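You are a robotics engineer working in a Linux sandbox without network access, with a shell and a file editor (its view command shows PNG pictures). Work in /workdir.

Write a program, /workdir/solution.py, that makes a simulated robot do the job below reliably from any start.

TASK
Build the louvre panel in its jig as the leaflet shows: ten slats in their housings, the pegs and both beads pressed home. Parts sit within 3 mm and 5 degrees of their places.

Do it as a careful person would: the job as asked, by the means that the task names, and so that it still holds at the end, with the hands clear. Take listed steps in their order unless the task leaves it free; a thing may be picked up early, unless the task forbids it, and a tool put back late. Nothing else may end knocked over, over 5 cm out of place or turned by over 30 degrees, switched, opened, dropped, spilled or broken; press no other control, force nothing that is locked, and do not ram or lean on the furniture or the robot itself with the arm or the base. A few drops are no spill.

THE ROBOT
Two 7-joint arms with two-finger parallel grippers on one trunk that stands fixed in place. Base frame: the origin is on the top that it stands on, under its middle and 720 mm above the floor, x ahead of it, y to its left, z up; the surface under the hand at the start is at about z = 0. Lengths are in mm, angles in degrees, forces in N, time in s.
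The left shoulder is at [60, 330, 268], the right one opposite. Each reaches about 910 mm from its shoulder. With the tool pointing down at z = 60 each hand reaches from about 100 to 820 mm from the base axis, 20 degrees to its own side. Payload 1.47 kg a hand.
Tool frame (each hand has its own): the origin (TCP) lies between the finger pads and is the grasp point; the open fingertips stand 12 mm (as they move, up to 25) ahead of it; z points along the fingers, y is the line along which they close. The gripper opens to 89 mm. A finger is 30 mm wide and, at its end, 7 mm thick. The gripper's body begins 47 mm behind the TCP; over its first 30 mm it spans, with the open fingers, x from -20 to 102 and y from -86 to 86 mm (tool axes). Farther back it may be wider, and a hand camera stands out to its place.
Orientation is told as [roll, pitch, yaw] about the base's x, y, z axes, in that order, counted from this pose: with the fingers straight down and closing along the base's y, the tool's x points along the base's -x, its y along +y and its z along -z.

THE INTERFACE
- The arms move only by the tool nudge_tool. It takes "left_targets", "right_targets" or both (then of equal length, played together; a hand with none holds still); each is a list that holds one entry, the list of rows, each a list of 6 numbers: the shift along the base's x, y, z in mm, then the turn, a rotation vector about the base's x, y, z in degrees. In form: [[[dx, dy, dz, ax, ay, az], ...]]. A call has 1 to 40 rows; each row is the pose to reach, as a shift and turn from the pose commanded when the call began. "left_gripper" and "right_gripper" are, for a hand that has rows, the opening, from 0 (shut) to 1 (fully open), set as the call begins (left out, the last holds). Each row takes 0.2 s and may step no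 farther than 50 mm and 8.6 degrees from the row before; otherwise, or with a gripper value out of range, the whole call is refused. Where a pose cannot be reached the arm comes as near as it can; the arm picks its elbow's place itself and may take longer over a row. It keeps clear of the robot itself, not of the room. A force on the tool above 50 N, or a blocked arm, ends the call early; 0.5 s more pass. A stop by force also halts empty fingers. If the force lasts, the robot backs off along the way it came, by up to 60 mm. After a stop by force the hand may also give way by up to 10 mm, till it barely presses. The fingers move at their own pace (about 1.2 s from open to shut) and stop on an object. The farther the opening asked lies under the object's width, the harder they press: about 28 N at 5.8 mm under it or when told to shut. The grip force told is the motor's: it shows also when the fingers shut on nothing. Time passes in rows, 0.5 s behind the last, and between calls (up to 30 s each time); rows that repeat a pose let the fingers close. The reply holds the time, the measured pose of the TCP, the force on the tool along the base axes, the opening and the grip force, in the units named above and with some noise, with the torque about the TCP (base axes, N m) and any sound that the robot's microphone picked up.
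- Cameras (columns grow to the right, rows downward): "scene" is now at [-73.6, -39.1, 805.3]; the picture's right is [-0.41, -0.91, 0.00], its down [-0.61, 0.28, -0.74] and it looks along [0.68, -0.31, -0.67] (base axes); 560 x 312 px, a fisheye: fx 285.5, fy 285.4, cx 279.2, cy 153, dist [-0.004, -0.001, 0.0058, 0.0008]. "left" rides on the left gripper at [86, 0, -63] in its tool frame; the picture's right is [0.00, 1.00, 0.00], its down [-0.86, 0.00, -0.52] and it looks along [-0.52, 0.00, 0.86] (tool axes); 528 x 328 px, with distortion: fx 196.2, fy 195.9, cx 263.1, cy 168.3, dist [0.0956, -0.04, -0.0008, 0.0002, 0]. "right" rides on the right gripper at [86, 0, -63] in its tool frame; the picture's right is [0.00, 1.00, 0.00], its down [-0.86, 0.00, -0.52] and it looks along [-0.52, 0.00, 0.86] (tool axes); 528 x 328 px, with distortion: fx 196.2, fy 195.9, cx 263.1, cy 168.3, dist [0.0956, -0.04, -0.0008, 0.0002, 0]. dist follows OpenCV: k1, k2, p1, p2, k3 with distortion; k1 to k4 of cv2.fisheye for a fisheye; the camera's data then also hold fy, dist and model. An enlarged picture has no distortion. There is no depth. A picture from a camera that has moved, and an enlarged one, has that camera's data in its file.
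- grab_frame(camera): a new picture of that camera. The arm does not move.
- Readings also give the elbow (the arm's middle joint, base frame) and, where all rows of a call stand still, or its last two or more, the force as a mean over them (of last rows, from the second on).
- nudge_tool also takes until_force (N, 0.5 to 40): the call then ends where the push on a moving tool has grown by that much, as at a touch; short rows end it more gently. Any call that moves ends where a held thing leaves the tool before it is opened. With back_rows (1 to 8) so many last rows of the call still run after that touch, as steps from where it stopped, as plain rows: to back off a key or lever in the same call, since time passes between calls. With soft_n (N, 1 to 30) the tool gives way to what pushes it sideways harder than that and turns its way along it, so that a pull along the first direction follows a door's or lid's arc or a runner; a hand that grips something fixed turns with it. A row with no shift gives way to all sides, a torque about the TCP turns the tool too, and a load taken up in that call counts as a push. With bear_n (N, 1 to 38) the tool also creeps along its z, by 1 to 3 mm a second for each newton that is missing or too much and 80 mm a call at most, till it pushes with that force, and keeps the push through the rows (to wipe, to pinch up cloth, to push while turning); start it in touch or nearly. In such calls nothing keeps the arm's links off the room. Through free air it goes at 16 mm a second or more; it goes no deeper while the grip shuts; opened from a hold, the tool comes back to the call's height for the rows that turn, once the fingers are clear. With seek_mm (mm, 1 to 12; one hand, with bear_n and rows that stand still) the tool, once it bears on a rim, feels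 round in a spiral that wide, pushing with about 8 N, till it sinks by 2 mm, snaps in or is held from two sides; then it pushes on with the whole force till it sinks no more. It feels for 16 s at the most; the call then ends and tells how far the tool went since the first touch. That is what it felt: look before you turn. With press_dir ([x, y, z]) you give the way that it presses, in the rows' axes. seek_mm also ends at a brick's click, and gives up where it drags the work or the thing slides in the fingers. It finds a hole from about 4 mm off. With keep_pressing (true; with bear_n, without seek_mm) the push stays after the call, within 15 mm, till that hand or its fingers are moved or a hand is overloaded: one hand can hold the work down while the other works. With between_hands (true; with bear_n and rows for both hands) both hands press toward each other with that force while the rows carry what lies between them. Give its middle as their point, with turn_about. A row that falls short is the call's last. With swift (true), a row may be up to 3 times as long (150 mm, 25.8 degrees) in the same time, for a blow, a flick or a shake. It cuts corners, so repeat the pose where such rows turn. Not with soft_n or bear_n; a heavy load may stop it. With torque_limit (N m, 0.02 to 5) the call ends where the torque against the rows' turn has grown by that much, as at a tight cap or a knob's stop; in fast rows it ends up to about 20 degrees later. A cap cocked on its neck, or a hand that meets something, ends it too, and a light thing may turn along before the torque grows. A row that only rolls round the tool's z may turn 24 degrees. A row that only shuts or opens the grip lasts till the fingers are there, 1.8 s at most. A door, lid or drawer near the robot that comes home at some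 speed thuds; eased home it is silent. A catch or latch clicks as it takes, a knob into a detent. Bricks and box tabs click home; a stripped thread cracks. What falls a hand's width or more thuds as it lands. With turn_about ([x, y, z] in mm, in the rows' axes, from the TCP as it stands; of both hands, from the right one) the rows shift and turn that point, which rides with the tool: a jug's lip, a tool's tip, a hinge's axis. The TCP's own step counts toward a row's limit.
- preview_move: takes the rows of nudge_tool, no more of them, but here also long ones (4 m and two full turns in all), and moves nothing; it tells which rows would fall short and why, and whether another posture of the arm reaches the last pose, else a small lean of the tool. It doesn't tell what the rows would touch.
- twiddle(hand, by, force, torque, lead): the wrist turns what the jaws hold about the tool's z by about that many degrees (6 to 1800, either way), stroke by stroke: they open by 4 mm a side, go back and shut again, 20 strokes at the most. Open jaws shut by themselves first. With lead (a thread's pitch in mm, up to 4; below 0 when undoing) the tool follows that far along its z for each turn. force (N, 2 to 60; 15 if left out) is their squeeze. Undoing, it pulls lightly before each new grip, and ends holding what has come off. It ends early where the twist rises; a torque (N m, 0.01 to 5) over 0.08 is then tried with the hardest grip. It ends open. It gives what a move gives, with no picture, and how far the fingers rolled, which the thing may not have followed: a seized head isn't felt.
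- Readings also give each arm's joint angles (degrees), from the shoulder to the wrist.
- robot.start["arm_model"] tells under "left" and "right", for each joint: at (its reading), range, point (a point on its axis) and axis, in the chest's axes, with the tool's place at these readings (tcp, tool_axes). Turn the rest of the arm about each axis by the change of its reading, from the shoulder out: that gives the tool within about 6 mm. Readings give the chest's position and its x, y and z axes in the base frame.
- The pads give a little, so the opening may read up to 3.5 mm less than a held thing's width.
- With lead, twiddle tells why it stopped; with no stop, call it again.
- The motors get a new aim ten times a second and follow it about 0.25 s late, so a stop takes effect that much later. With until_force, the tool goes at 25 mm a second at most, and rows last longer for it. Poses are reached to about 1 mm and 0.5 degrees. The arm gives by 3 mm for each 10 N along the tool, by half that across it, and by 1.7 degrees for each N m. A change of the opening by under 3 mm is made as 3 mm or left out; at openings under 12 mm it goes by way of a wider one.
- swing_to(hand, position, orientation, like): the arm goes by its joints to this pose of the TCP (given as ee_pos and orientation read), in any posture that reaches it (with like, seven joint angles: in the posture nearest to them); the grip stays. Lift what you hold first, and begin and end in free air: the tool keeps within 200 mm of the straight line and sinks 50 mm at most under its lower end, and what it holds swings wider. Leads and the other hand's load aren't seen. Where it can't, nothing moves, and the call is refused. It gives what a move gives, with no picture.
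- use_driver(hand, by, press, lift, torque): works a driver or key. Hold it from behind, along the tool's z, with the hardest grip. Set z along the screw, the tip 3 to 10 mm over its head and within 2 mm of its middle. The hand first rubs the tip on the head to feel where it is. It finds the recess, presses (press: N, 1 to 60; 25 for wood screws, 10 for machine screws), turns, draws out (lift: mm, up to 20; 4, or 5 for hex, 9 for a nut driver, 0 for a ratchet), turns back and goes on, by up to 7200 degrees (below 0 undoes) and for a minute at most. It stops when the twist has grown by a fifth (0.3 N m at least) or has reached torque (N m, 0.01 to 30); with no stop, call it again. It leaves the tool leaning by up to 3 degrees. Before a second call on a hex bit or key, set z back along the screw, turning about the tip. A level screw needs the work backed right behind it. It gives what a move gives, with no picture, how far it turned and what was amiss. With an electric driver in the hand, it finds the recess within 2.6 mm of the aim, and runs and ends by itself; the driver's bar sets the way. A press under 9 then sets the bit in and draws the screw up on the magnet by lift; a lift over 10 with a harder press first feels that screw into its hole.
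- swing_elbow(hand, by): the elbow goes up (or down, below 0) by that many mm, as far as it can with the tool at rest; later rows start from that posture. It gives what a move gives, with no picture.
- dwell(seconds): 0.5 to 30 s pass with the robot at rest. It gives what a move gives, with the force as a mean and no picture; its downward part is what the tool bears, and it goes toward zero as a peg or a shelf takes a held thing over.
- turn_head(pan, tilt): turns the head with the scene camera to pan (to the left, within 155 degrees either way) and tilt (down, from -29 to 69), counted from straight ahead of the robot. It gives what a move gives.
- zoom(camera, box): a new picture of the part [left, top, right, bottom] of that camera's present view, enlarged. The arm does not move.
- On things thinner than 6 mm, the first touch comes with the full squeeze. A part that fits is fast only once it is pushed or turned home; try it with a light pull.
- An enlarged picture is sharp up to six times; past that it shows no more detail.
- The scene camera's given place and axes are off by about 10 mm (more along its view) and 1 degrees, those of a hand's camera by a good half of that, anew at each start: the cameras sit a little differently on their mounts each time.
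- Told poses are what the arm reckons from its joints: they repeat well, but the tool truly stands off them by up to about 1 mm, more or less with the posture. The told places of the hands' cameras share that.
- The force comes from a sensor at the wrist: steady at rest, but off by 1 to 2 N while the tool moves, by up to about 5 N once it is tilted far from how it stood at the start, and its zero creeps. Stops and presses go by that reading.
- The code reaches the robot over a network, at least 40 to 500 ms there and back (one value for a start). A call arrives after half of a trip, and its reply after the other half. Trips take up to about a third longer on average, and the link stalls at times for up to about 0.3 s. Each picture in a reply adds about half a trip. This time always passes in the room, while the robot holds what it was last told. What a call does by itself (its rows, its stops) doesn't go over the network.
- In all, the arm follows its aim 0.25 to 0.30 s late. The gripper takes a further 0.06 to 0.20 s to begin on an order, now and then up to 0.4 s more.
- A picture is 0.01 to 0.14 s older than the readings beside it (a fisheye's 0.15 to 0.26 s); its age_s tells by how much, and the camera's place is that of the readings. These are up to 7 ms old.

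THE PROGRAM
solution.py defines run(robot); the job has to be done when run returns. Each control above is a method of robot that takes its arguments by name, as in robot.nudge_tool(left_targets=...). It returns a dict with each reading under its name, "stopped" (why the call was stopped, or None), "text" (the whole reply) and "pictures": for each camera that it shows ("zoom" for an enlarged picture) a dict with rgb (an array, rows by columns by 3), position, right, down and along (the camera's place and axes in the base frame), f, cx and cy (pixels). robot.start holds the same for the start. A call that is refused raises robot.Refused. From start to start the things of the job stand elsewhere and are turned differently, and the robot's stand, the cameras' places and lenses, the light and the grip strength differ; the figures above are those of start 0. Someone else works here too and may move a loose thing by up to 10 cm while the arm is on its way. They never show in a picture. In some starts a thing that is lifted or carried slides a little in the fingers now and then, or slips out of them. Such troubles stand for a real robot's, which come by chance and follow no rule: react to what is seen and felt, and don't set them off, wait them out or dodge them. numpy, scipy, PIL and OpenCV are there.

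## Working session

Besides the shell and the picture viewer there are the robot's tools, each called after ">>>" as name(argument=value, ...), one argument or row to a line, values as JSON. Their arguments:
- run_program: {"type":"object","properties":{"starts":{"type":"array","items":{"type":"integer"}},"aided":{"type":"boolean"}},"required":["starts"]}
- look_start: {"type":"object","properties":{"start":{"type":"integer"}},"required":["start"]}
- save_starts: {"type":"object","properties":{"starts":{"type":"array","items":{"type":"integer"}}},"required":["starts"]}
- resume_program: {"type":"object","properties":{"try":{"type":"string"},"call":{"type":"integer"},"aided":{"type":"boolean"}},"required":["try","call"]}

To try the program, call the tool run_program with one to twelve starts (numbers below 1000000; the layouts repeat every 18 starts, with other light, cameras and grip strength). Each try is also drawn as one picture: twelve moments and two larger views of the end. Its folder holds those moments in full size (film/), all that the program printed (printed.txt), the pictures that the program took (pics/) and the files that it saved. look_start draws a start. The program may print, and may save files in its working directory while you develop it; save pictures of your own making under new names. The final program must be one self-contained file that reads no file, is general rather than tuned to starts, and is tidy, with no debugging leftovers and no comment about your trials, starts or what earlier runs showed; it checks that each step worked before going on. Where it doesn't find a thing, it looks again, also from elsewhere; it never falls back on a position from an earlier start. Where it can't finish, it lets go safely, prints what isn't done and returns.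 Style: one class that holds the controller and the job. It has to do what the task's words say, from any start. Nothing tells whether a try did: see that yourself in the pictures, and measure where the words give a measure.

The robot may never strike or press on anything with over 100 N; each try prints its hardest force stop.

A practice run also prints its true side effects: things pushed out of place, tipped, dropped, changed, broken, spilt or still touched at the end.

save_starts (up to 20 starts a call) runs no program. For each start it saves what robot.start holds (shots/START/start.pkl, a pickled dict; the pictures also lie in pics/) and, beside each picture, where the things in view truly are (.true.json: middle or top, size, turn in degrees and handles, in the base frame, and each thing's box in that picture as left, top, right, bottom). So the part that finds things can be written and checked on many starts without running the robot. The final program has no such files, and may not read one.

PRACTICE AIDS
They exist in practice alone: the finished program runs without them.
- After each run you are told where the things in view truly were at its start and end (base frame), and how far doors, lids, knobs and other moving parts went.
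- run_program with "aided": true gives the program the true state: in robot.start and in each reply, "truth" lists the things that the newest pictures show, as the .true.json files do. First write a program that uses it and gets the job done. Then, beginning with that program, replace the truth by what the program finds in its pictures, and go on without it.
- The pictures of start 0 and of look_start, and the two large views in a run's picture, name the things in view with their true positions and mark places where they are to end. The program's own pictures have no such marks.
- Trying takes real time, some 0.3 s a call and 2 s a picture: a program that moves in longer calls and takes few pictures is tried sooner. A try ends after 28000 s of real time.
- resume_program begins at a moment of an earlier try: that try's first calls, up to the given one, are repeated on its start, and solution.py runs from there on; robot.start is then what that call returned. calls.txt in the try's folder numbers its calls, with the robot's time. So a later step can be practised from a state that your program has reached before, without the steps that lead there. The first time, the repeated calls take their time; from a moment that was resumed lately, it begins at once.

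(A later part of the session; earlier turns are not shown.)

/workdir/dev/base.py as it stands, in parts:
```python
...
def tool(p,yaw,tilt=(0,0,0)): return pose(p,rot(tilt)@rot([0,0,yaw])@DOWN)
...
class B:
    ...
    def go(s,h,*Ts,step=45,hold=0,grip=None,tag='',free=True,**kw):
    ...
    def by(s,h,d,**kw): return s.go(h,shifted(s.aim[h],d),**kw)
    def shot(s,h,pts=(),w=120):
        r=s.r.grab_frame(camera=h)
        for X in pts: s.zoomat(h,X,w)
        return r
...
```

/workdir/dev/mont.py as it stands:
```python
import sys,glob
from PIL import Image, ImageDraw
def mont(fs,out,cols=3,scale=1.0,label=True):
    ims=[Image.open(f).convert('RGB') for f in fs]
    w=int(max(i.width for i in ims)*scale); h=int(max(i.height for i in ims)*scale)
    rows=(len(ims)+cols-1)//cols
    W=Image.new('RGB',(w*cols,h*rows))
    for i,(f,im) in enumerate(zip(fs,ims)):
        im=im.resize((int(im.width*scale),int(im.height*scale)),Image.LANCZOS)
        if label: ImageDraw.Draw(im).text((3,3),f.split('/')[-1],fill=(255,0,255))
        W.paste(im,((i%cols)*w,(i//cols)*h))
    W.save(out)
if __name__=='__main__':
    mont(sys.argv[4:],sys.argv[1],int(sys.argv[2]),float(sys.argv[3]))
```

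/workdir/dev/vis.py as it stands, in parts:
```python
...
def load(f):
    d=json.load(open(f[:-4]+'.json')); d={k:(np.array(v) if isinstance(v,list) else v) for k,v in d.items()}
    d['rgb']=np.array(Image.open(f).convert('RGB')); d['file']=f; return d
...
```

>>> resume_program(
  try="012_start1",
  call=256,
  aided=true,
)

```text
start 1: the program ran to its end; ended at 577 s after 70 calls; force stops 0; side effects: none; picture: runs/013_start1/film.png
truly, at the start (base frame, mm): closing stile middle [660.0, -127.0, 32.0], turned 90.0 degrees; louvre rail middle [442.0, -576.0, 32.0], turned 109.0 degrees; louvre rail middle [467.0, -480.0, 32.0], turned 90.0 degrees; louvre slat middle [607.0, 118.0, 33.0], turned 90.0 degrees; louvre slat middle [607.0, 165.0, 33.0], turned 90.0 degrees; louvre slat middle [607.0, 212.0, 33.0], turned 90.0 degrees; louvre slat middle [607.0, 259.0, 33.0], turned 90.0 degrees; louvre slat middle [607.0, 306.0, 33.0], turned 90.0 degrees; louvre slat middle [437.0, 118.0, 33.0], turned 90.0 degrees; louvre slat middle [437.0, 165.0, 33.0], turned 90.0 degrees; louvre slat middle [437.0, 212.0, 33.0], turned 90.0 degrees; louvre slat middle [437.0, 259.0, 33.0], turned 90.0 degrees; louvre slat middle [437.0, 306.0, 33.0], turned 90.0 degrees; cover bead middle [522.0, -417.0, 26.0], turned -180.0 degrees; oak peg middle [637.0, -567.0, 39.0], turned 90.0 degrees; oak peg middle [637.0, -531.0, 39.0], turned 90.0 degrees
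truly, at the end (base frame, mm): closing stile middle [579.0, -127.0, 32.0], turned 90.0 degrees; louvre rail middle [497.0, -297.0, 32.0], turned 90.0 degrees; louvre rail middle [497.0, 43.0, 32.0], turned 90.0 degrees; louvre slat middle [497.0, -142.0, 32.0], turned 90.0 degrees; louvre slat middle [497.0, -170.0, 32.0], turned 90.0 degrees; louvre slat middle [497.0, -198.0, 32.0], turned 90.0 degrees; louvre slat middle [497.0, -226.0, 32.0], turned 90.0 degrees; louvre slat middle [497.0, -254.0, 32.0], turned 90.0 degrees; louvre slat middle [497.0, -2.0, 32.0], turned 90.0 degrees; louvre slat middle [497.0, -30.0, 32.0], turned 90.0 degrees; louvre slat middle [496.0, -58.0, 32.0], turned 90.0 degrees; louvre slat middle [497.0, -86.0, 32.0], turned 90.0 degrees; louvre slat middle [497.0, -114.0, 32.0], turned 90.0 degrees; cover bead middle [420.0, -127.0, 51.0], turned -90.0 degrees; oak peg middle [579.0, -297.0, 39.0], turned 91.0 degrees; cover bead middle [574.0, -127.0, 51.0], turned -90.0 degrees
42.2 0.1 J [46, 4, -17, 140, 2, 36, -62]  
 r [417.5, -128.3, 131.3] [-0.3, -0.3, -89.9] F [-0.5, 0.2, -0.5] T [-0.04, -0.08, 0.0] w 42.2 0.0 J [46, -3, -17, 137, -1, 46, -60]  
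[('cover bead', [421.0, -126.0, 51.0], -90.0, 0), ('cover bead', [574.0, -127.0, 51.0], -90.0, 0)]
 r [420.3, -26.7, 104.7] [0.0, -0.1, -90.3] F [-0.3, -0.3, 0.7] T [0.04, -0.05, -0.01] w 0.0 22.9 J [50, 10, -10, 126, 3, 44, -52]  
touch r [420.0, -27.3, 84.2] [0.0, 0.0, -90.2] F [-0.4, -0.1, 0.7] T [-0.01, -0.01, 0.0] w 0.0 23.1 J [50, 13, -10, 128, 3, 40, -52] row 13 (right hand): TOUCH; the 
press r [420.2, -26.6, 83.1] [0.7, -0.5, -90.4] F [-0.7, 0.1, 32.6] T [-0.02, 0.05, -0.03] w 0.0 22.1 J [50, 13, -10, 128, 2, 40, -51]  
 r [412.5, -33.8, 121.2] [-0.5, -1.6, -90.3] F [0.1, 0.3, 0.0] T [-0.06, 0.02, -0.01] w 0.0 22.7 J [50, 8, -10, 126, 0, 48, -50]  
 r [419.2, -227.2, 105.5] [-0.2, 0.0, -90.1] F [-0.6, -0.3, 0.5] T [0.04, -0.08, -0.01] w 0.0 22.5 J [36, -7, -20, 146, -4, 40, -71]  
touch r [419.9, -226.7, 84.1] [-0.2, -0.1, -90.1] F [-0.4, -0.6, 0.6] T [0.06, -0.04, 0.0] w 0.0 22.4 J [36, -3, -20, 147, -2, 36, -72] row 12 (right hand): TOUCH; the 
press r [420.5, -226.4, 83.1] [0.5, 0.3, -89.9] F [-0.1, -1.1, 32.6] T [0.05, 0.01, 0.01] w 0.0 22.3 J [36, -4, -20, 148, -2, 35, -73]  
 r [411.1, -230.0, 124.6] [-1.1, -0.1, -90.0] F [-0.1, -0.3, 0.1] T [0.05, -0.01, 0.01] w 0.0 22.6 J [35, -11, -19, 146, -5, 45, -71]  
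 r [420.0, -26.3, 99.9] [-0.2, 0.0, -90.3] F [-0.1, -0.2, 0.1] T [0.03, -0.02, 0.0] w 0.0 22.6 J [46, 11, -6, 126, 2, 43, -51]  
touch r [420.2, -27.0, 84.2] [-0.2, 0.0, -90.3] F [0.2, -0.1, 1.1] T [-0.03, -0.03, 0.01] w 0.0 23.1 J [46, 13, -6, 127, 2, 40, -51] row 10 (right hand): TOUCH; the 
 r [420.5, -26.5, 113.1] [-0.2, 0.0, -90.3] F [-0.2, 0.1, 0.1] T [-0.02, -0.03, 0.0] w 0.0 22.5 J [45, 10, -6, 126, 2, 45, -51]  
 r [420.2, -226.9, 99.3] [-0.2, 0.1, -90.1] F [0.0, 0.0, -0.1] T [0.0, 0.0, 0.0] w 0.0 22.6 J [32, -6, -16, 147, -2, 39, -72]  
touch r [420.3, -226.4, 84.1] [-0.2, 0.0, -90.1] F [-0.2, -0.1, 1.0] T [-0.01, 0.01, 0.01] w 0.0 22.4 J [32, -3, -16, 147, -1, 36, -73] row 10 (right hand): TOUCH; the 
 r [420.2, -226.4, 114.8] [-0.1, 0.1, -90.1] F [0.0, 0.1, 0.1] T [-0.02, 0.0, 0.0] w 0.0 22.9 J [31, -8, -15, 146, -3, 42, -72]  
 r [419.6, -126.5, 200.1] [0.2, -0.2, -89.8] F [0.0, 0.0, 0.5] T [0.01, 0.0, 0.0] w 0.0 22.7 J [37, -9, -7, 131, -2, 57, -59]  
[('cover bead', [420.0, -127.0, 51.0], -90.0, 0), ('cover bead', [574.0, -127.0, 51.0], -90.0, 0)]
```

```bash
cd /workdir && cat runs/013_start1/printed.txt | cut -c1-260 | head -42; ls runs/013_start1/pics | grep png; P=runs/013_start1/pics; python3 dev/mont.py /tmp/m.png 3 1 $(ls $P/*.png | head -12)
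```

```text
 l [496.9, -128.9, 197.1] [44.8, 0.1, -179.9] F [-1.5, 0.5, -0.1] T [-0.06, -0.18, 0.17] w 10.7 0.0 J [42, 19, -3, 108, 63, 39, -8]  
 l [429.8, 299.3, 250.0] [0.5, 0.0, -179.8] F [-0.2, 0.4, -0.3] T [-0.06, -0.03, 0.0] w 59.9 0.1 J [24, -21, -18, 133, -6, 67, 10]  
 r [521.3, -363.8, 151.4] [-0.1, 0.0, -180.0] F [0.3, -0.1, -0.1] T [0.0, 0.04, 0.0] w 42.2 0.1 J [44, 6, -49, 126, 6, 51, -9]  
 r [522.2, -363.9, 51.7] [0.0, 0.0, -180.0] F [-0.4, -0.2, 0.0] T [0.03, -0.06, 0.0] w 42.2 0.1 J [38, 21, -43, 129, 24, 38, -21]  
grip r [522.1, -363.7, 51.8] [-0.1, 0.0, -180.0] F [0.0, 0.6, 0.5] T [0.0, -0.02, -0.01] w 25.9 28.0 J [39, 21, -43, 129, 24, 38, -21]  
lift r [522.3, -362.9, 121.7] [0.0, 0.0, -180.0] F [0.0, -0.3, -0.3] T [0.03, 0.0, -0.01] w 25.9 27.7 J [44, 11, -49, 127, 11, 46, -12]  
 r [574.8, -127.5, 129.7] [-0.1, -0.1, -90.1] F [0.0, -0.5, -0.5] T [0.06, 0.0, -0.01] w 25.9 27.7 J [44, 24, -25, 105, 12, 54, -76]  
 r [574.1, -126.9, 89.7] [-0.1, -0.1, -90.2] F [-0.4, -0.1, -0.1] T [0.02, -0.05, 0.0] w 25.9 28.0 J [42, 27, -23, 107, 14, 49, -78]  
touch r [573.7, -126.7, 77.1] [0.0, 0.1, -90.0] F [-0.3, -0.3, 0.9] T [0.04, -0.01, 0.01] w 25.9 27.7 J [44, 29, -24, 108, 16, 47, -79] row 9 (right hand): TOUCH; the  
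rest r [573.8, -126.6, 77.1] [0.0, 0.1, -90.0] F [-0.3, -0.1, 0.4] T [-0.01, 0.0, 0.01] w 25.9 27.1 J [44, 29, -24, 108, 16, 47, -79]  
bear12 r [574.1, -126.5, 76.9] [0.0, 0.1, -89.9] F [-0.1, -0.1, 11.4] T [0.07, 0.01, 0.01] w 25.9 28.3 J [43, 29, -24, 107, 16, 47, -79]  
open r [573.8, -126.5, 77.0] [0.0, 0.1, -89.9] F [0.0, -0.3, 0.1] T [0.03, 0.0, 0.0] w 42.2 0.1 J [43, 29, -24, 108, 16, 47, -79]  
 r [570.9, -127.5, 127.4] [-0.6, -0.3, -89.9] F [-0.6, -0.3, -0.7] T [0.05, -0.08, -0.01] w 42.2 0.0 J [44, 24, -25, 105, 12, 54, -77]  
[('cover bead', [522.0, -417.0, 26.0], -180.0, 0), ('cover bead', [575.0, -127.0, 51.0], -90.0, 0)]
 r [574.8, -28.3, 107.2] [0.1, 0.0, -89.8] F [-0.2, -0.3, -0.2] T [0.04, -0.02, 0.0] w 0.0 23.2 J [48, 33, -22, 94, 14, 55, -69]  
touch r [574.9, -28.2, 84.0] [0.1, 0.0, -89.8] F [-0.5, -0.4, 1.0] T [0.01, 0.0, -0.01] w 0.0 22.7 J [48, 35, -21, 95, 15, 53, -69] row 14 (right hand): TOUCH; the 
press r [575.8, -27.4, 82.8] [0.5, -0.4, -90.0] F [-1.7, -0.9, 33.6] T [0.0, 0.11, 0.01] w 0.0 21.9 J [48, 35, -21, 95, 14, 52, -68]  
 r [566.2, -31.9, 117.0] [-1.1, -1.5, -90.0] F [-0.2, -0.1, -0.1] T [0.02, -0.02, 0.0] w 0.0 22.9 J [48, 32, -21, 94, 12, 58, -67]  
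 r [573.4, -226.2, 104.3] [0.3, 0.1, -89.9] F [-0.2, 0.1, 0.0] T [0.0, -0.02, 0.0] w 0.0 22.3 J [36, 21, -26, 114, 12, 47, -87]  
touch r [574.0, -226.6, 84.1] [0.2, 0.0, -90.0] F [-0.8, -0.1, 0.9] T [0.01, -0.03, 0.01] w 0.0 22.8 J [35, 23, -25, 115, 14, 45, -88] row 13 (right hand): TOUCH; the 
press r [574.1, -226.5, 83.0] [1.1, 0.5, -89.9] F [-1.2, -0.5, 33.6] T [-0.05, 0.03, 0.02] w 0.0 21.5 J [35, 23, -25, 116, 14, 43, -88]  
 r [564.4, -228.0, 120.3] [-0.4, 0.1, -89.9] F [0.1, -0.4, -0.1] T [0.07, 0.02, 0.0] w 0.0 22.9 J [35, 18, -26, 115, 10, 50, -86]  
 r [573.7, -27.0, 99.8] [-0.6, -0.1, -90.0] F [0.2, -0.4, -0.1] T [0.05, 0.02, 0.01] w 0.0 22.8 J [45, 34, -18, 94, 12, 55, -67]  
touch r [573.9, -27.1, 83.8] [-0.6, 0.0, -90.0] F [-0.5, -0.4, 1.0] T [0.02, -0.03, -0.01] w 0.0 22.4 J [45, 35, -18, 94, 13, 53, -68] row 10 (right hand): TOUCH; the 
 r [573.5, -27.8, 113.6] [-0.6, 0.1, -89.9] F [0.1, 0.0, -0.1] T [0.0, 0.02, 0.01] w 0.0 22.7 J [45, 32, -18, 93, 12, 57, -67]  
 r [574.1, -226.7, 100.6] [-0.1, 0.1, -90.2] F [0.0, 0.2, 0.1] T [-0.03, 0.01, 0.01] w 0.0 22.5 J [33, 21, -24, 114, 12, 47, -86]  
touch r [574.7, -227.2, 84.1] [-0.1, 0.0, -90.2] F [-0.7, -0.4, 1.1] T [0.02, -0.01, 0.01] w 0.0 22.9 J [33, 23, -23, 114, 12, 45, -87] row 11 (right hand): TOUCH; the 
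 r [573.4, -226.7, 113.2] [-0.1, 0.0, -90.2] F [-0.4, -0.1, -0.6] T [0.02, -0.03, -0.01] w 0.0 23.2 J [33, 20, -23, 113, 10, 49, -86]  
 r [574.4, -127.5, 200.0] [0.2, -0.1, -90.2] F [-0.5, -0.1, -0.1] T [0.0, -0.07, 0.01] w 0.0 22.7 J [39, 18, -20, 100, 7, 63, -73]  
[('cover bead', [522.0, -417.0, 26.0], -180.0, 0), ('cover bead', [574.0, -127.0, 51.0], -90.0, 0)]
 r [522.1, -417.1, 150.1] [-0.1, 0.1, 180.0] F [-0.2, -0.2, -0.1] T [0.02, -0.02, 0.0] w 41.4 0.0 J [26, 7, -38, 124, 6, 51, -15]  
 r [522.3, -417.2, 52.6] [0.0, 0.0, -180.0] F [-0.3, -0.4, 0.2] T [0.05, -0.04, -0.01] w 41.4 0.1 J [25, 20, -36, 128, 20, 37, -25]  
grip r [522.0, -416.7, 52.5] [0.0, 0.1, -179.9] F [-0.2, -0.2, 0.0] T [0.03, -0.03, 0.0] w 25.9 28.1 J [25, 20, -36, 128, 20, 37, -25]  
lift r [522.5, -417.1, 122.2] [0.0, 0.1, -179.9] F [-0.1, -0.5, -0.3] T [0.07, -0.03, 0.0] w 25.9 27.6 J [28, 11, -40, 126, 9, 47, -18]  
 r [419.8, -126.2, 129.9] [0.2, -0.1, -90.1] F [-0.2, -0.2, -0.6] T [0.03, -0.03, 0.0] w 25.9 27.6 J [47, -3, -18, 137, -1, 45, -59]  
 r [420.1, -126.6, 90.7] [0.2, -0.1, -90.3] F [0.1, -0.2, 0.0] T [0.03, 0.02, 0.0] w 25.9 28.2 J [47, 2, -17, 140, 1, 38, -61]  
touch r [419.9, -126.7, 77.9] [0.0, 0.1, -90.0] F [-0.5, -0.2, 0.2] T [0.05, 0.07, 0.06] w 25.9 28.3 J [47, 4, -17, 140, 2, 36, -62] row 9 (right hand): TOUCH; the  
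rest r [419.9, -126.7, 77.9] [0.0, 0.0, -90.0] F [-0.5, -0.2, 0.3] T [0.04, 0.08, 0.05] w 25.9 27.9 J [47, 4, -17, 140, 2, 36, -62]  
bear12 r [420.0, -126.5, 77.6] [0.2, 0.1, -90.0] F [-1.5, 0.8, 12.2] T [0.04, 0.12, -0.02] w 25.9 28.3 J [46, 4, -17, 140, 2, 36, -62]  
open r [420.0, -126.6, 77.7] [0.2, 0.1, -90.0] F [-0.1, -0.1, -0.2] T [0.01, -0.01, 0.0] w 42.2 0.1 J [46, 4, -17, 140, 2, 36, -62]  
 r [417.5, -128.3, 131.3] [-0.3, -0.3, -89.9] F [-0.5, 0.2, -0.5] T [-0.04, -0.08, 0.0] w 42.2 0.0 J [46, -3, -17, 137, -1, 46, -60]  
[('cover bead', [421.0, -126.0, 51.0], -90.0, 0), ('cover bead', [574.0, -127.0, 51.0], -90.0, 0)]
302_left.png
306_right.png
307_zoom.png
311_right.png
314_right.png
316_right.png
317_zoom.png
323_right.png
340_right.png
342_right.png
343_zoom.png
348_right.png
350_right.png
352_right.png
353_zoom.png
359_right.png
376_right.png
```

View /tmp/m.png

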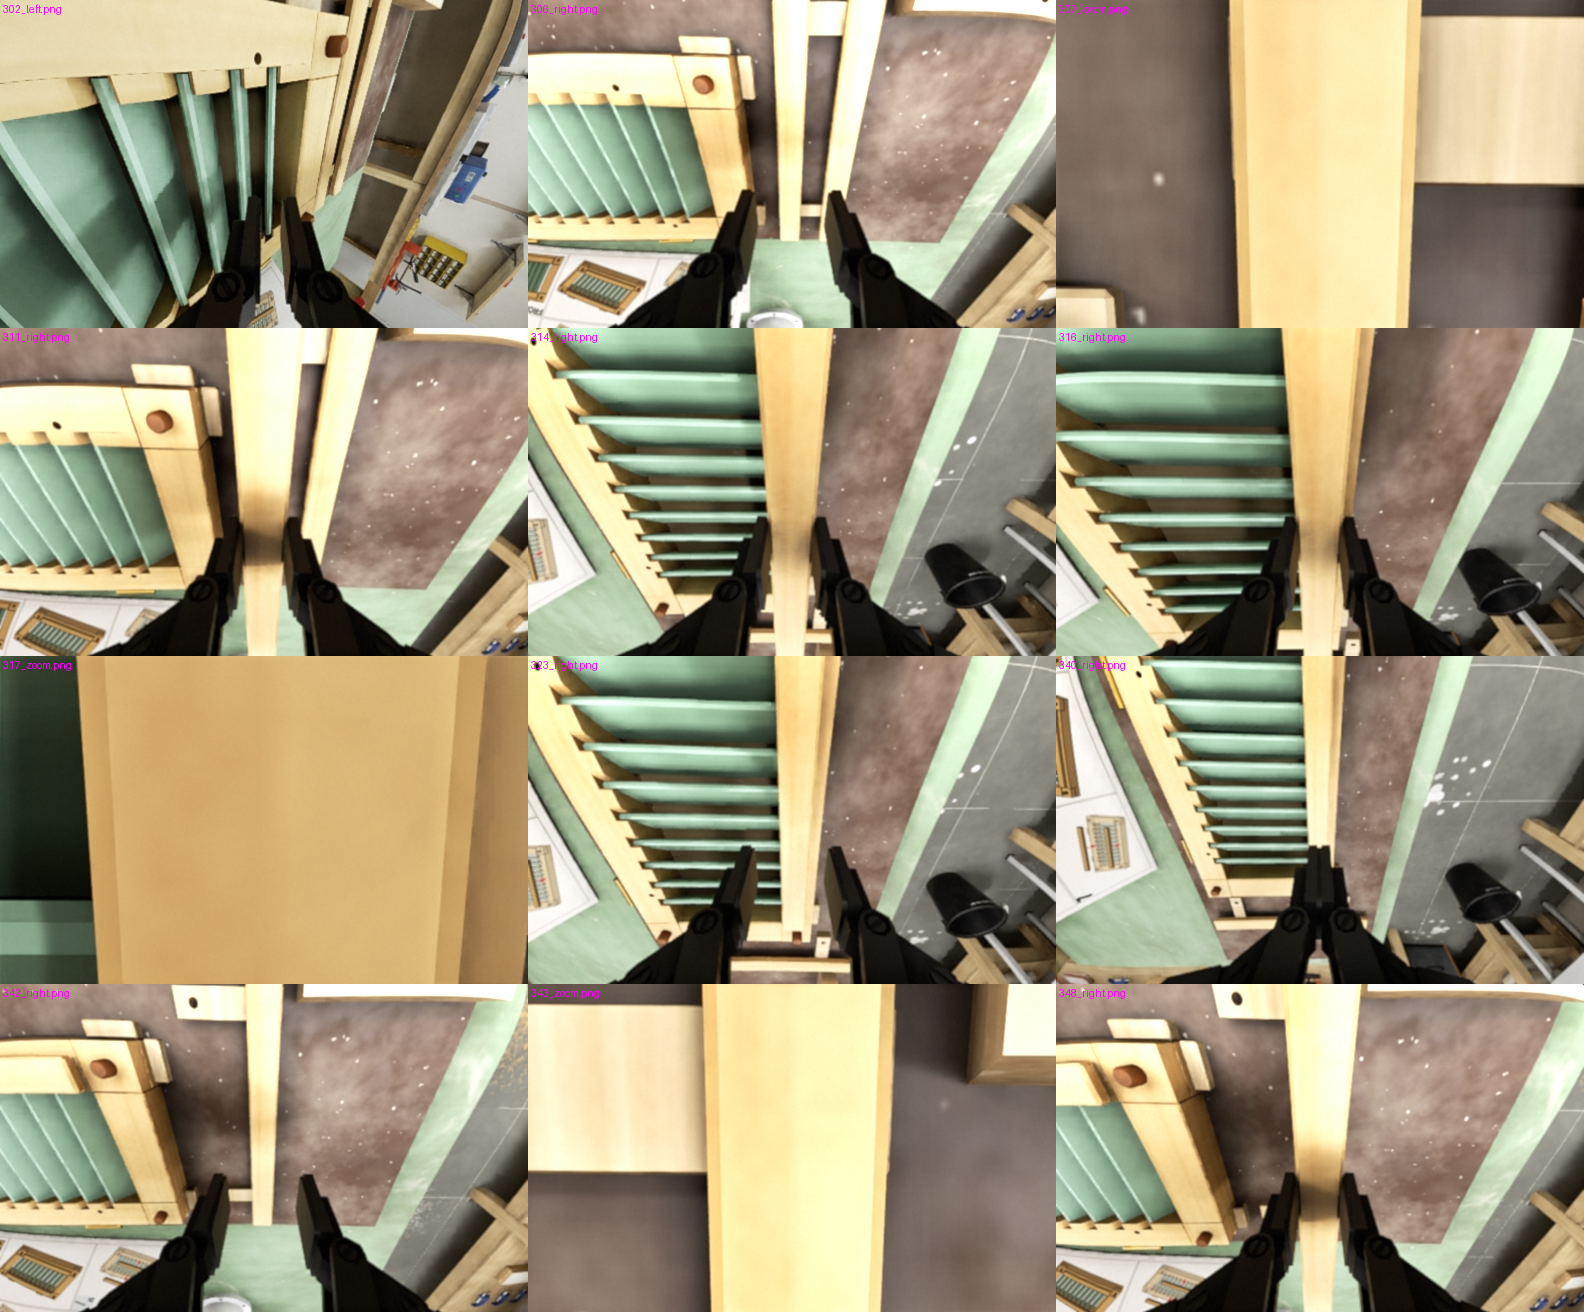

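View /workdir/runs/013_start1/film.png

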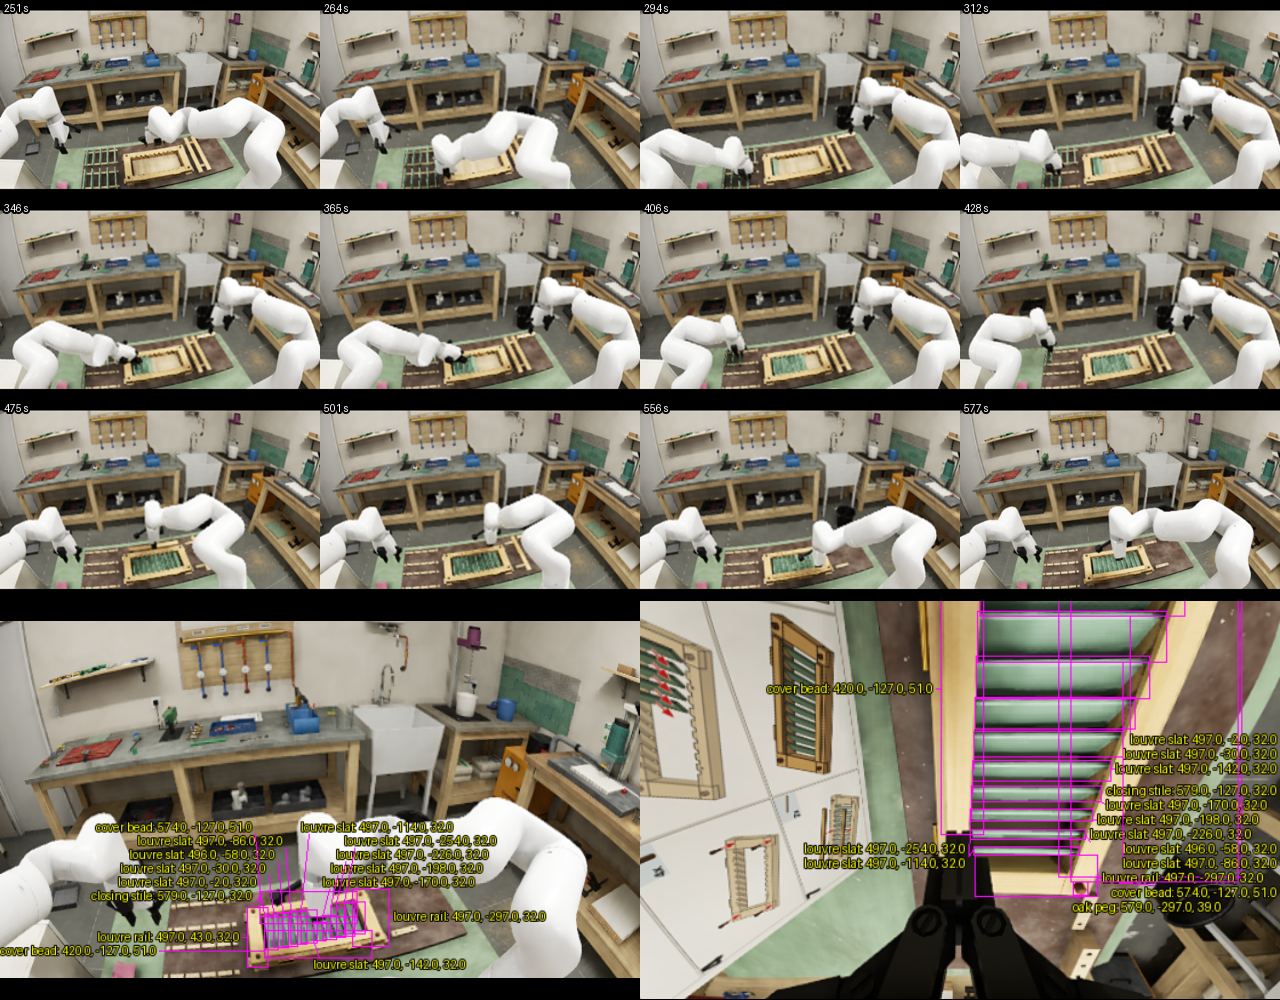

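```bash
cd /workdir && tail -3 runs/013_start1/calls.txt; grep -h -i snap runs/*/printed.txt | cut -c1-220; cat dev/base.py > solution.py && cat >> solution.py <<'EOF'
def run(robot):
    b=B(robot); h='right'
    print(robot.start['text'])
    def side():
        b.go(h,tool([640,-127,130],-180,[0,0,0]))
        b.go(h,tool([600,-127,95],-180,[0,35,0]))
        b.shot(h,[[587,-127,50],[587,-200,50]],88)
        b.go(h,tool([574,-127,150],-180))
        b.go(h,tool([574,-330,120],-270))
        b.shot(h,[[574,-275,52]],88)
        b.go(h,tool([574,-127,150],-180))
    side()
    for x in (574,420):
        b.go(h,tool([x,-127,130],-90),grip=0)
        b.go(h,tool([x,-127,100],-90),grip=0)
        b.by(h,[0,0,-28],step=2,until_force=3,tag='touch')
        b.go(h,hold=20,bear_n=36,soft_n=2,tag='press')
        b.by(h,[0,0,60])
        b.go(h,tool([x,-127,100],-90),grip=0)
        b.by(h,[0,0,-28],step=2,until_force=3,tag='touch')
        b.by(h,[0,0,60])
        r=b.shot(h); print([t for t in r['truth'] if 'bead' in t['name']])
    side()
EOF
```

```text
324 575.8 s nudge_tool
325 577.0 s nudge_tool
326 577.1 s grab_frame
press r [416.2, -296.8, 83.6] [0.0, -0.1, 180.0] F [-14.2, -0.9, 32.6] T [0.03, 0.35, 0.0] w 0.0 21.7 J [31, -7, -26, 151, -5, 36, 9]  ['heard: snap']
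softpress r [578.7, -296.4, 83.1] [-0.3, 1.1, 180.0] F [-2.1, -0.1, 34.2] T [0.02, 0.03, 0.02] w 0.0 21.7 J [28, 22, -26, 117, 14, 43, -6]  ['heard: snap']
softpress r [578.5, 42.8, 83.0] [-0.7, 1.0, -179.9] F [-0.3, -0.7, 32.7] T [0.03, -0.01, 0.01] w 0.0 21.8 J [47, 42, -15, 83, 12, 55, 29]  ['heard: snap']
softpress r [415.2, 41.6, 83.0] [-0.7, 0.7, -180.0] F [-0.4, -0.8, 35.1] T [0.06, -0.01, 0.01] w 0.0 22.2 J [62, 20, -17, 118, 8, 42, 40]  ['heard: snap']
```

>>> resume_program(
  try="013_start1",
  call=326,
  aided=true,
)

```text
start 1: the program ran to its end; ended at 639 s after 38 calls; force stops 0; side effects: none; picture: runs/014_start1/film.png
truly, at the start (base frame, mm): closing stile middle [660.0, -127.0, 32.0], turned 90.0 degrees; louvre rail middle [442.0, -576.0, 32.0], turned 109.0 degrees; louvre rail middle [467.0, -480.0, 32.0], turned 90.0 degrees; louvre slat middle [607.0, 118.0, 33.0], turned 90.0 degrees; louvre slat middle [607.0, 165.0, 33.0], turned 90.0 degrees; louvre slat middle [607.0, 212.0, 33.0], turned 90.0 degrees; louvre slat middle [607.0, 259.0, 33.0], turned 90.0 degrees; louvre slat middle [607.0, 306.0, 33.0], turned 90.0 degrees; louvre slat middle [437.0, 118.0, 33.0], turned 90.0 degrees; louvre slat middle [437.0, 165.0, 33.0], turned 90.0 degrees; louvre slat middle [437.0, 212.0, 33.0], turned 90.0 degrees; louvre slat middle [437.0, 259.0, 33.0], turned 90.0 degrees; louvre slat middle [437.0, 306.0, 33.0], turned 90.0 degrees; cover bead middle [522.0, -417.0, 26.0], turned -180.0 degrees; oak peg middle [637.0, -567.0, 39.0], turned 90.0 degrees; oak peg middle [637.0, -531.0, 39.0], turned 90.0 degrees
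truly, at the end (base frame, mm): closing stile middle [579.0, -127.0, 32.0], turned 90.0 degrees; louvre rail middle [497.0, -297.0, 32.0], turned 90.0 degrees; louvre rail middle [497.0, 43.0, 32.0], turned 90.0 degrees; louvre slat middle [497.0, -143.0, 32.0], turned 90.0 degrees; louvre slat middle [497.0, -171.0, 32.0], turned 90.0 degrees; louvre slat middle [497.0, -199.0, 32.0], turned 90.0 degrees; louvre slat middle [497.0, -227.0, 32.0], turned 90.0 degrees; louvre slat middle [497.0, -255.0, 32.0], turned 90.0 degrees; louvre slat middle [497.0, -3.0, 32.0], turned 90.0 degrees; louvre slat middle [497.0, -31.0, 32.0], turned 90.0 degrees; louvre slat middle [496.0, -59.0, 32.0], turned 90.0 degrees; louvre slat middle [497.0, -87.0, 32.0], turned 90.0 degrees; louvre slat middle [497.0, -115.0, 32.0], turned 90.0 degrees; cover bead middle [420.0, -127.0, 50.0], turned -90.0 degrees; oak peg middle [579.0, 43.0, 39.0], turned 91.0 degrees; oak peg middle [579.0, -297.0, 39.0], turned 91.0 degrees
k or arm so far: 42 N', 'stops so far: 1']
press r [420.1, -126.5, 83.0] [0.5, -0.1, -90.2] F [0.2, -0.4, 36.7] T [0.03, 0.05, 0.03] w 0.0 22.1 J [26, 3, 4, 140, -1, 36, -60]  ['heard: snap', 'hardest press of base, trunk or arm so far: 42 N', 'stops so far: 1']
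 r [409.7, -131.8, 120.8] [-1.1, -1.0, -90.2] F [0.1, -0.2, -0.3] T [0.03, 0.03, 0.0] w 0.0 22.9 J [26, -3, 4, 139, 0, 45, -60]  ['hardest press of base, trunk or arm so far: 42 N', 'stops so far: 1']
 r [420.1, -127.0, 100.1] [-0.2, 0.0, -90.2] F [0.1, -0.2, -0.2] T [0.02, 0.02, 0.01] w 0.0 22.9 J [25, 1, 4, 139, 0, 40, -60]  ['hardest press of base, trunk or arm so far: 42 N', 'stops so far: 1']
touch r [420.3, -126.9, 82.8] [-0.1, 0.1, -90.1] F [-0.3, -0.4, 1.0] T [0.04, -0.02, 0.01] w 0.0 22.5 J [25, 4, 4, 140, 0, 37, -60] row 11 (right hand): TOUCH; the ['hardest press of base, trunk or arm so far: 42 N', 'stops so far: 1']
 r [419.9, -127.2, 142.9] [0.0, 0.1, -90.2] F [-0.1, 0.1, 0.5] T [-0.02, -0.01, 0.0] w 0.0 23.1 J [25, -4, 4, 136, 1, 47, -61]  ['hardest press of base, trunk or arm so far: 42 N', 'stops so far: 1']
[{'name': 'cover bead', 'centre': [420.0, -127.0, 50.0], 'size': [296.0, 26.0, 18.0], 'yaw': -90.0, 'tilt': 0, 'foot_top_z': [41.0, 59.0]}, {'name': 'cover bead', 'centre': [574.0, -127.0, 50.0], 'size': [296.0, 26.0, 18.0], 'yaw': -90.0, 'tilt': 0, 'foot_top_z': [41.0, 59.0]}]
 r [640.9, -127.5, 130.3] [-0.1, -0.1, -179.8] F [0.2, -0.4, 0.0] T [0.06, 0.02, 0.0] w 0.0 23.3 J [24, 34, -7, 87, 4, 60, 16]  ['hardest press of base, trunk or arm so far: 42 N', 'stops so far: 1']
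 r [602.9, -124.0, 116.0] [-0.3, -28.4, -179.4] F [0.2, -0.2, -0.1] T [0.02, 0.03, -0.01] w 0.0 21.9 J [18, 57, -2, 49, 10, 102, 16] row 5 (right hand): the arm was blocked (upper arm on someth ['the right upper arm leant on something, up to 42 N', 'hardest press of base, trunk or arm so far: 42 N', 'stops so far: 2']
 r [573.9, -127.1, 149.5] [0.1, 0.0, 179.8] F [0.4, -0.5, -0.3] T [0.09, 0.05, 0.0] w 0.0 22.6 J [27, 20, -6, 104, 2, 56, 20]  ['hardest press of base, trunk or arm so far: 42 N', 'stops so far: 2']
 r [574.0, -330.1, 120.3] [0.2, -0.1, 90.1] F [0.2, -0.3, 0.2] T [0.04, 0.03, 0.0] w 0.0 22.9 J [22, 17, -23, 116, 9, 49, 83]  ['hardest press of base, trunk or arm so far: 42 N', 'stops so far: 2']
 r [573.9, -127.4, 150.0] [-0.2, 0.0, -179.9] F [-0.2, -0.5, -0.1] T [0.07, -0.02, 0.0] w 0.0 22.9 J [25, 20, -4, 104, 2, 56, 20]  ['hardest press of base, trunk or arm so far: 42 N', 'stops so far: 2']
```

```bash
cd /workdir && cut -c1-330 runs/014_start1/printed.txt | sed "s/'hardest press of base, trunk or arm so far: 42 N', 'stops so far: 1'//" | head -48; python3 - <<'EOF'
import pickle,json
d=pickle.load(open('shots/1/start.pkl','rb'))
print(d.keys()); print(json.dumps(d['arm_model'])[:2500])
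EOF
```

```text
taken
 r [640.9, -127.4, 129.8] [0.2, -0.1, 179.7] F [0.0, 0.0, 0.2] T [0.0, -0.01, 0.0] w 0.0 22.4 J [31, 34, -15, 87, 10, 60, 14]  
 r [601.2, -124.1, 115.9] [-0.2, -28.9, 180.0] F [0.0, -0.3, -0.1] T [0.04, 0.01, -0.02] w 0.0 23.2 J [21, 57, -9, 49, 15, 103, 14] row 5 (right hand): the arm was blocked (upper arm on someth ['the right upper arm leant on something, up to 47 N', ]
 r [573.6, -126.5, 150.2] [0.1, -0.2, 179.9] F [0.2, -0.2, 0.4] T [0.03, 0.04, -0.01] w 0.0 22.9 J [34, 21, -14, 104, 6, 56, 18]  []
 r [574.5, -330.9, 119.8] [0.0, 0.1, 90.2] F [0.3, -0.3, 0.4] T [0.04, 0.04, 0.0] w 0.0 23.2 J [30, 18, -32, 115, 13, 50, 81]  []
 r [574.3, -127.1, 149.8] [0.1, 0.2, -179.8] F [0.2, -0.4, 0.0] T [0.06, 0.02, 0.0] w 0.0 22.9 J [34, 20, -14, 104, 6, 56, 18]  []
 r [573.9, -127.8, 129.7] [0.0, 0.1, -89.9] F [0.1, 0.0, -0.1] T [0.0, 0.03, 0.01] w 0.0 22.4 J [21, 22, 0, 106, 0, 53, -69]  []
 r [574.1, -127.4, 99.7] [0.0, 0.1, -90.1] F [0.1, 0.0, -0.1] T [0.0, 0.02, 0.0] w 0.0 21.9 J [21, 24, 0, 107, 0, 49, -68]  []
touch r [574.6, -126.9, 83.9] [0.0, 0.1, -90.1] F [0.0, -0.3, 0.6] T [0.07, 0.02, -0.01] w 0.0 22.8 J [23, 26, -2, 108, 1, 47, -69] row 10 (right hand): TOUCH; the []
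press r [575.5, -126.5, 82.7] [0.6, -0.1, -90.2] F [-0.4, -0.1, 35.9] T [0.06, 0.06, 0.0] w 0.0 22.1 J [23, 26, -1, 108, 0, 46, -69]  ['heard: snap', ]
 r [564.5, -130.9, 115.6] [-1.4, -0.9, -90.2] F [0.1, -0.2, -0.3] T [0.03, 0.01, 0.0] w 0.0 22.9 J [23, 22, -1, 107, 0, 53, -68]  []
 r [574.2, -126.8, 100.4] [-0.1, -0.1, -89.6] F [-0.2, -0.2, 0.2] T [0.02, -0.03, 0.01] w 0.0 23.1 J [22, 24, -1, 107, 0, 49, -69]  []
touch r [574.0, -126.4, 83.1] [-0.1, -0.1, -89.6] F [-0.4, -0.3, 0.9] T [0.0, 0.03, 0.01] w 0.0 21.9 J [22, 26, -1, 108, 0, 47, -69] row 11 (right hand): TOUCH; the []
 r [573.6, -126.9, 142.1] [-0.1, -0.1, -89.6] F [0.2, -0.4, -0.5] T [0.06, 0.05, 0.0] w 0.0 22.4 J [22, 21, 0, 105, 0, 55, -69]  []
[{'name': 'cover bead', 'centre': [420.0, -127.0, 51.0], 'size': [296.0, 26.0, 18.0], 'yaw': -90.0, 'tilt': 0, 'foot_top_z': [42.0, 60.0]}, {'name': 'cover bead', 'centre': [574.0, -127.0, 50.0], 'size': [296.0, 26.0, 18.0], 'yaw': -90.0, 'tilt': 0, 'foot_top_z': [41.0, 59.0]}]
 r [419.9, -126.9, 130.9] [0.1, 0.0, -90.1] F [0.2, -0.3, -0.1] T [0.04, 0.03, 0.01] w 0.0 22.7 J [26, -3, 4, 137, 0, 45, -60]  []
 r [420.0, -126.9, 99.8] [0.0, 0.0, -90.1] F [0.3, -0.4, -0.3] T [0.07, 0.05, -0.01] w 0.0 22.3 J [26, 1, 4, 139, 0, 40, -60]  []
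touch r [419.8, -126.7, 84.1] [0.1, 0.1, -90.2] F [-0.1, -0.2, 0.6] T [0.01, 0.03, 0.0] w 0.0 22.7 J [26, 3, 4, 140, 0, 37, -60] row 10 (right hand): TOUCH; the []
press r [420.1, -126.5, 83.0] [0.5, -0.1, -90.2] F [0.2, -0.4, 36.7] T [0.03, 0.05, 0.03] w 0.0 22.1 J [26, 3, 4, 140, -1, 36, -60]  ['heard: snap', ]
 r [409.7, -131.8, 120.8] [-1.1, -1.0, -90.2] F [0.1, -0.2, -0.3] T [0.03, 0.03, 0.0] w 0.0 22.9 J [26, -3, 4, 139, 0, 45, -60]  []
 r [420.1, -127.0, 100.1] [-0.2, 0.0, -90.2] F [0.1, -0.2, -0.2] T [0.02, 0.02, 0.01] w 0.0 22.9 J [25, 1, 4, 139, 0, 40, -60]  []
touch r [420.3, -126.9, 82.8] [-0.1, 0.1, -90.1] F [-0.3, -0.4, 1.0] T [0.04, -0.02, 0.01] w 0.0 22.5 J [25, 4, 4, 140, 0, 37, -60] row 11 (right hand): TOUCH; the []
 r [419.9, -127.2, 142.9] [0.0, 0.1, -90.2] F [-0.1, 0.1, 0.5] T [-0.02, -0.01, 0.0] w 0.0 23.1 J [25, -4, 4, 136, 1, 47, -61]  []
[{'name': 'cover bead', 'centre': [420.0, -127.0, 50.0], 'size': [296.0, 26.0, 18.0], 'yaw': -90.0, 'tilt': 0, 'foot_top_z': [41.0, 59.0]}, {'name': 'cover bead', 'centre': [574.0, -127.0, 50.0], 'size': [296.0, 26.0, 18.0], 'yaw': -90.0, 'tilt': 0, 'foot_top_z': [41.0, 59.0]}]
 r [640.9, -127.5, 130.3] [-0.1, -0.1, -179.8] F [0.2, -0.4, 0.0] T [0.06, 0.02, 0.0] w 0.0 23.3 J [24, 34, -7, 87, 4, 60, 16]  []
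 r [602.9, -124.0, 116.0] [-0.3, -28.4, -179.4] F [0.2, -0.2, -0.1] T [0.02, 0.03, -0.01] w 0.0 21.9 J [18, 57, -2, 49, 10, 102, 16] row 5 (right hand): the arm was blocked (upper arm on someth ['the right upper arm leant on something, up to 42 N', 'hardest press of base, trunk or arm so far: 42 N', 'stops so far: 2']
 r [573.9, -127.1, 149.5] [0.1, 0.0, 179.8] F [0.4, -0.5, -0.3] T [0.09, 0.05, 0.0] w 0.0 22.6 J [27, 20, -6, 104, 2, 56, 20]  ['hardest press of base, trunk or arm so far: 42 N', 'stops so far: 2']
 r [574.0, -330.1, 120.3] [0.2, -0.1, 90.1] F [0.2, -0.3, 0.2] T [0.04, 0.03, 0.0] w 0.0 22.9 J [22, 17, -23, 116, 9, 49, 83]  ['hardest press of base, trunk or arm so far: 42 N', 'stops so far: 2']
 r [573.9, -127.4, 150.0] [-0.2, 0.0, -179.9] F [-0.2, -0.5, -0.1] T [0.07, -0.02, 0.0] w 0.0 22.9 J [25, 20, -4, 104, 2, 56, 20]  ['hardest press of base, trunk or arm so far: 42 N', 'stops so far: 2']
dict_keys(['stopped', 'text', 'clock', 'left_ee_pos', 'left_orientation', 'left_contact_force', 'left_torque', 'left_grip_width', 'left_gripper_force', 'left_joint angles', 'left_elbow', 'right_ee_pos', 'right_orientation', 'right_contact_force', 'right_torque', 'right_grip_width', 'right_gripper_force', 'right_joint angles', 'right_elbow', 'chest position', 'chest axes', 'head pan, tilt', 'pictures', 'arm_model'])
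{"left": {"at": [61.31, -29.71, -23.35, 120.51, -11.36, 87.22, -138.66], "range": [[-175.0, 175.0], [-116.0, 118.0], [-175.0, 175.0], [-3.0, 181.0], [-175.0, 175.0], [-95.0, 178.0], [-175.0, 175.0]], "point": [[60.0, 330.0, 0.0], [60.0, 330.0, 0.0], [-9.7, 457.4, 254.5], [28.6, 430.6, 278.4], [298.4, 213.7, 337.5], [298.4, 213.7, 337.5], [355.5, 163.6, 240.5]], "axis": [[0.0, 0.0, -1.0], [0.8772, 0.48, 0.0], [0.2379, -0.4347, -0.8686], [0.6402, 0.7427, -0.1964], [-0.7501, 0.6595, 0.049], [0.6603, 0.751, 0.0004], [0.0001, -0.0006, 1.0]], "slides": [false, false, false, false, false, false, false], "tcp": [355.5, 163.7, 90.7], "tool_axes": [[-1.0, -0.0002, 0.0001], [-0.0002, 1.0, 0.0006], [-0.0001, 0.0006, -1.0]]}, "right": {"at": [60.16, -30.04, -23.46, 126.42, -11.64, 81.78, -138.79], "range": [[-175.0, 175.0], [-116.0, 118.0], [-175.0, 175.0], [-3.0, 181.0], [-175.0, 175.0], [-95.0, 178.0], [-175.0, 175.0]], "point": [[60.0, -330.0, 0.0], [60.0, -330.0, 0.0], [-13.0, -457.2, 253.7], [25.9, -431.5, 277.8], [299.1, -212.4, 303.4], [299.1, -212.4, 303.4], [356.2, -162.4, 206.3]], "axis": [[0.0, 0.0, 1.0], [-0.8674, 0.4976, 0.0], [-0.2491, -0.4342, 0.8657], [-0.6242, 0.7554, 0.1993], [0.7437, 0.6527, -0.1444], [-0.6597, 0.7516, -0.0003], [-0.0009, -0.0012, -1.0]], "slides": [false, false, false, false, false, false, false], "tcp": [356.0, -162.6, 56.5], "tool_axes": [[-1.0, -0.0012, 0.0009], [-0.0012, 1.0, -0.0012], [-0.0009, -0.0012, -1.0]]}}
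```

```bash
cd /workdir && P=runs/014_start1/pics; python3 dev/mont.py /tmp/m.png 3 1 $(ls $P/*.png | head -12)
```

```text
(no output)
```

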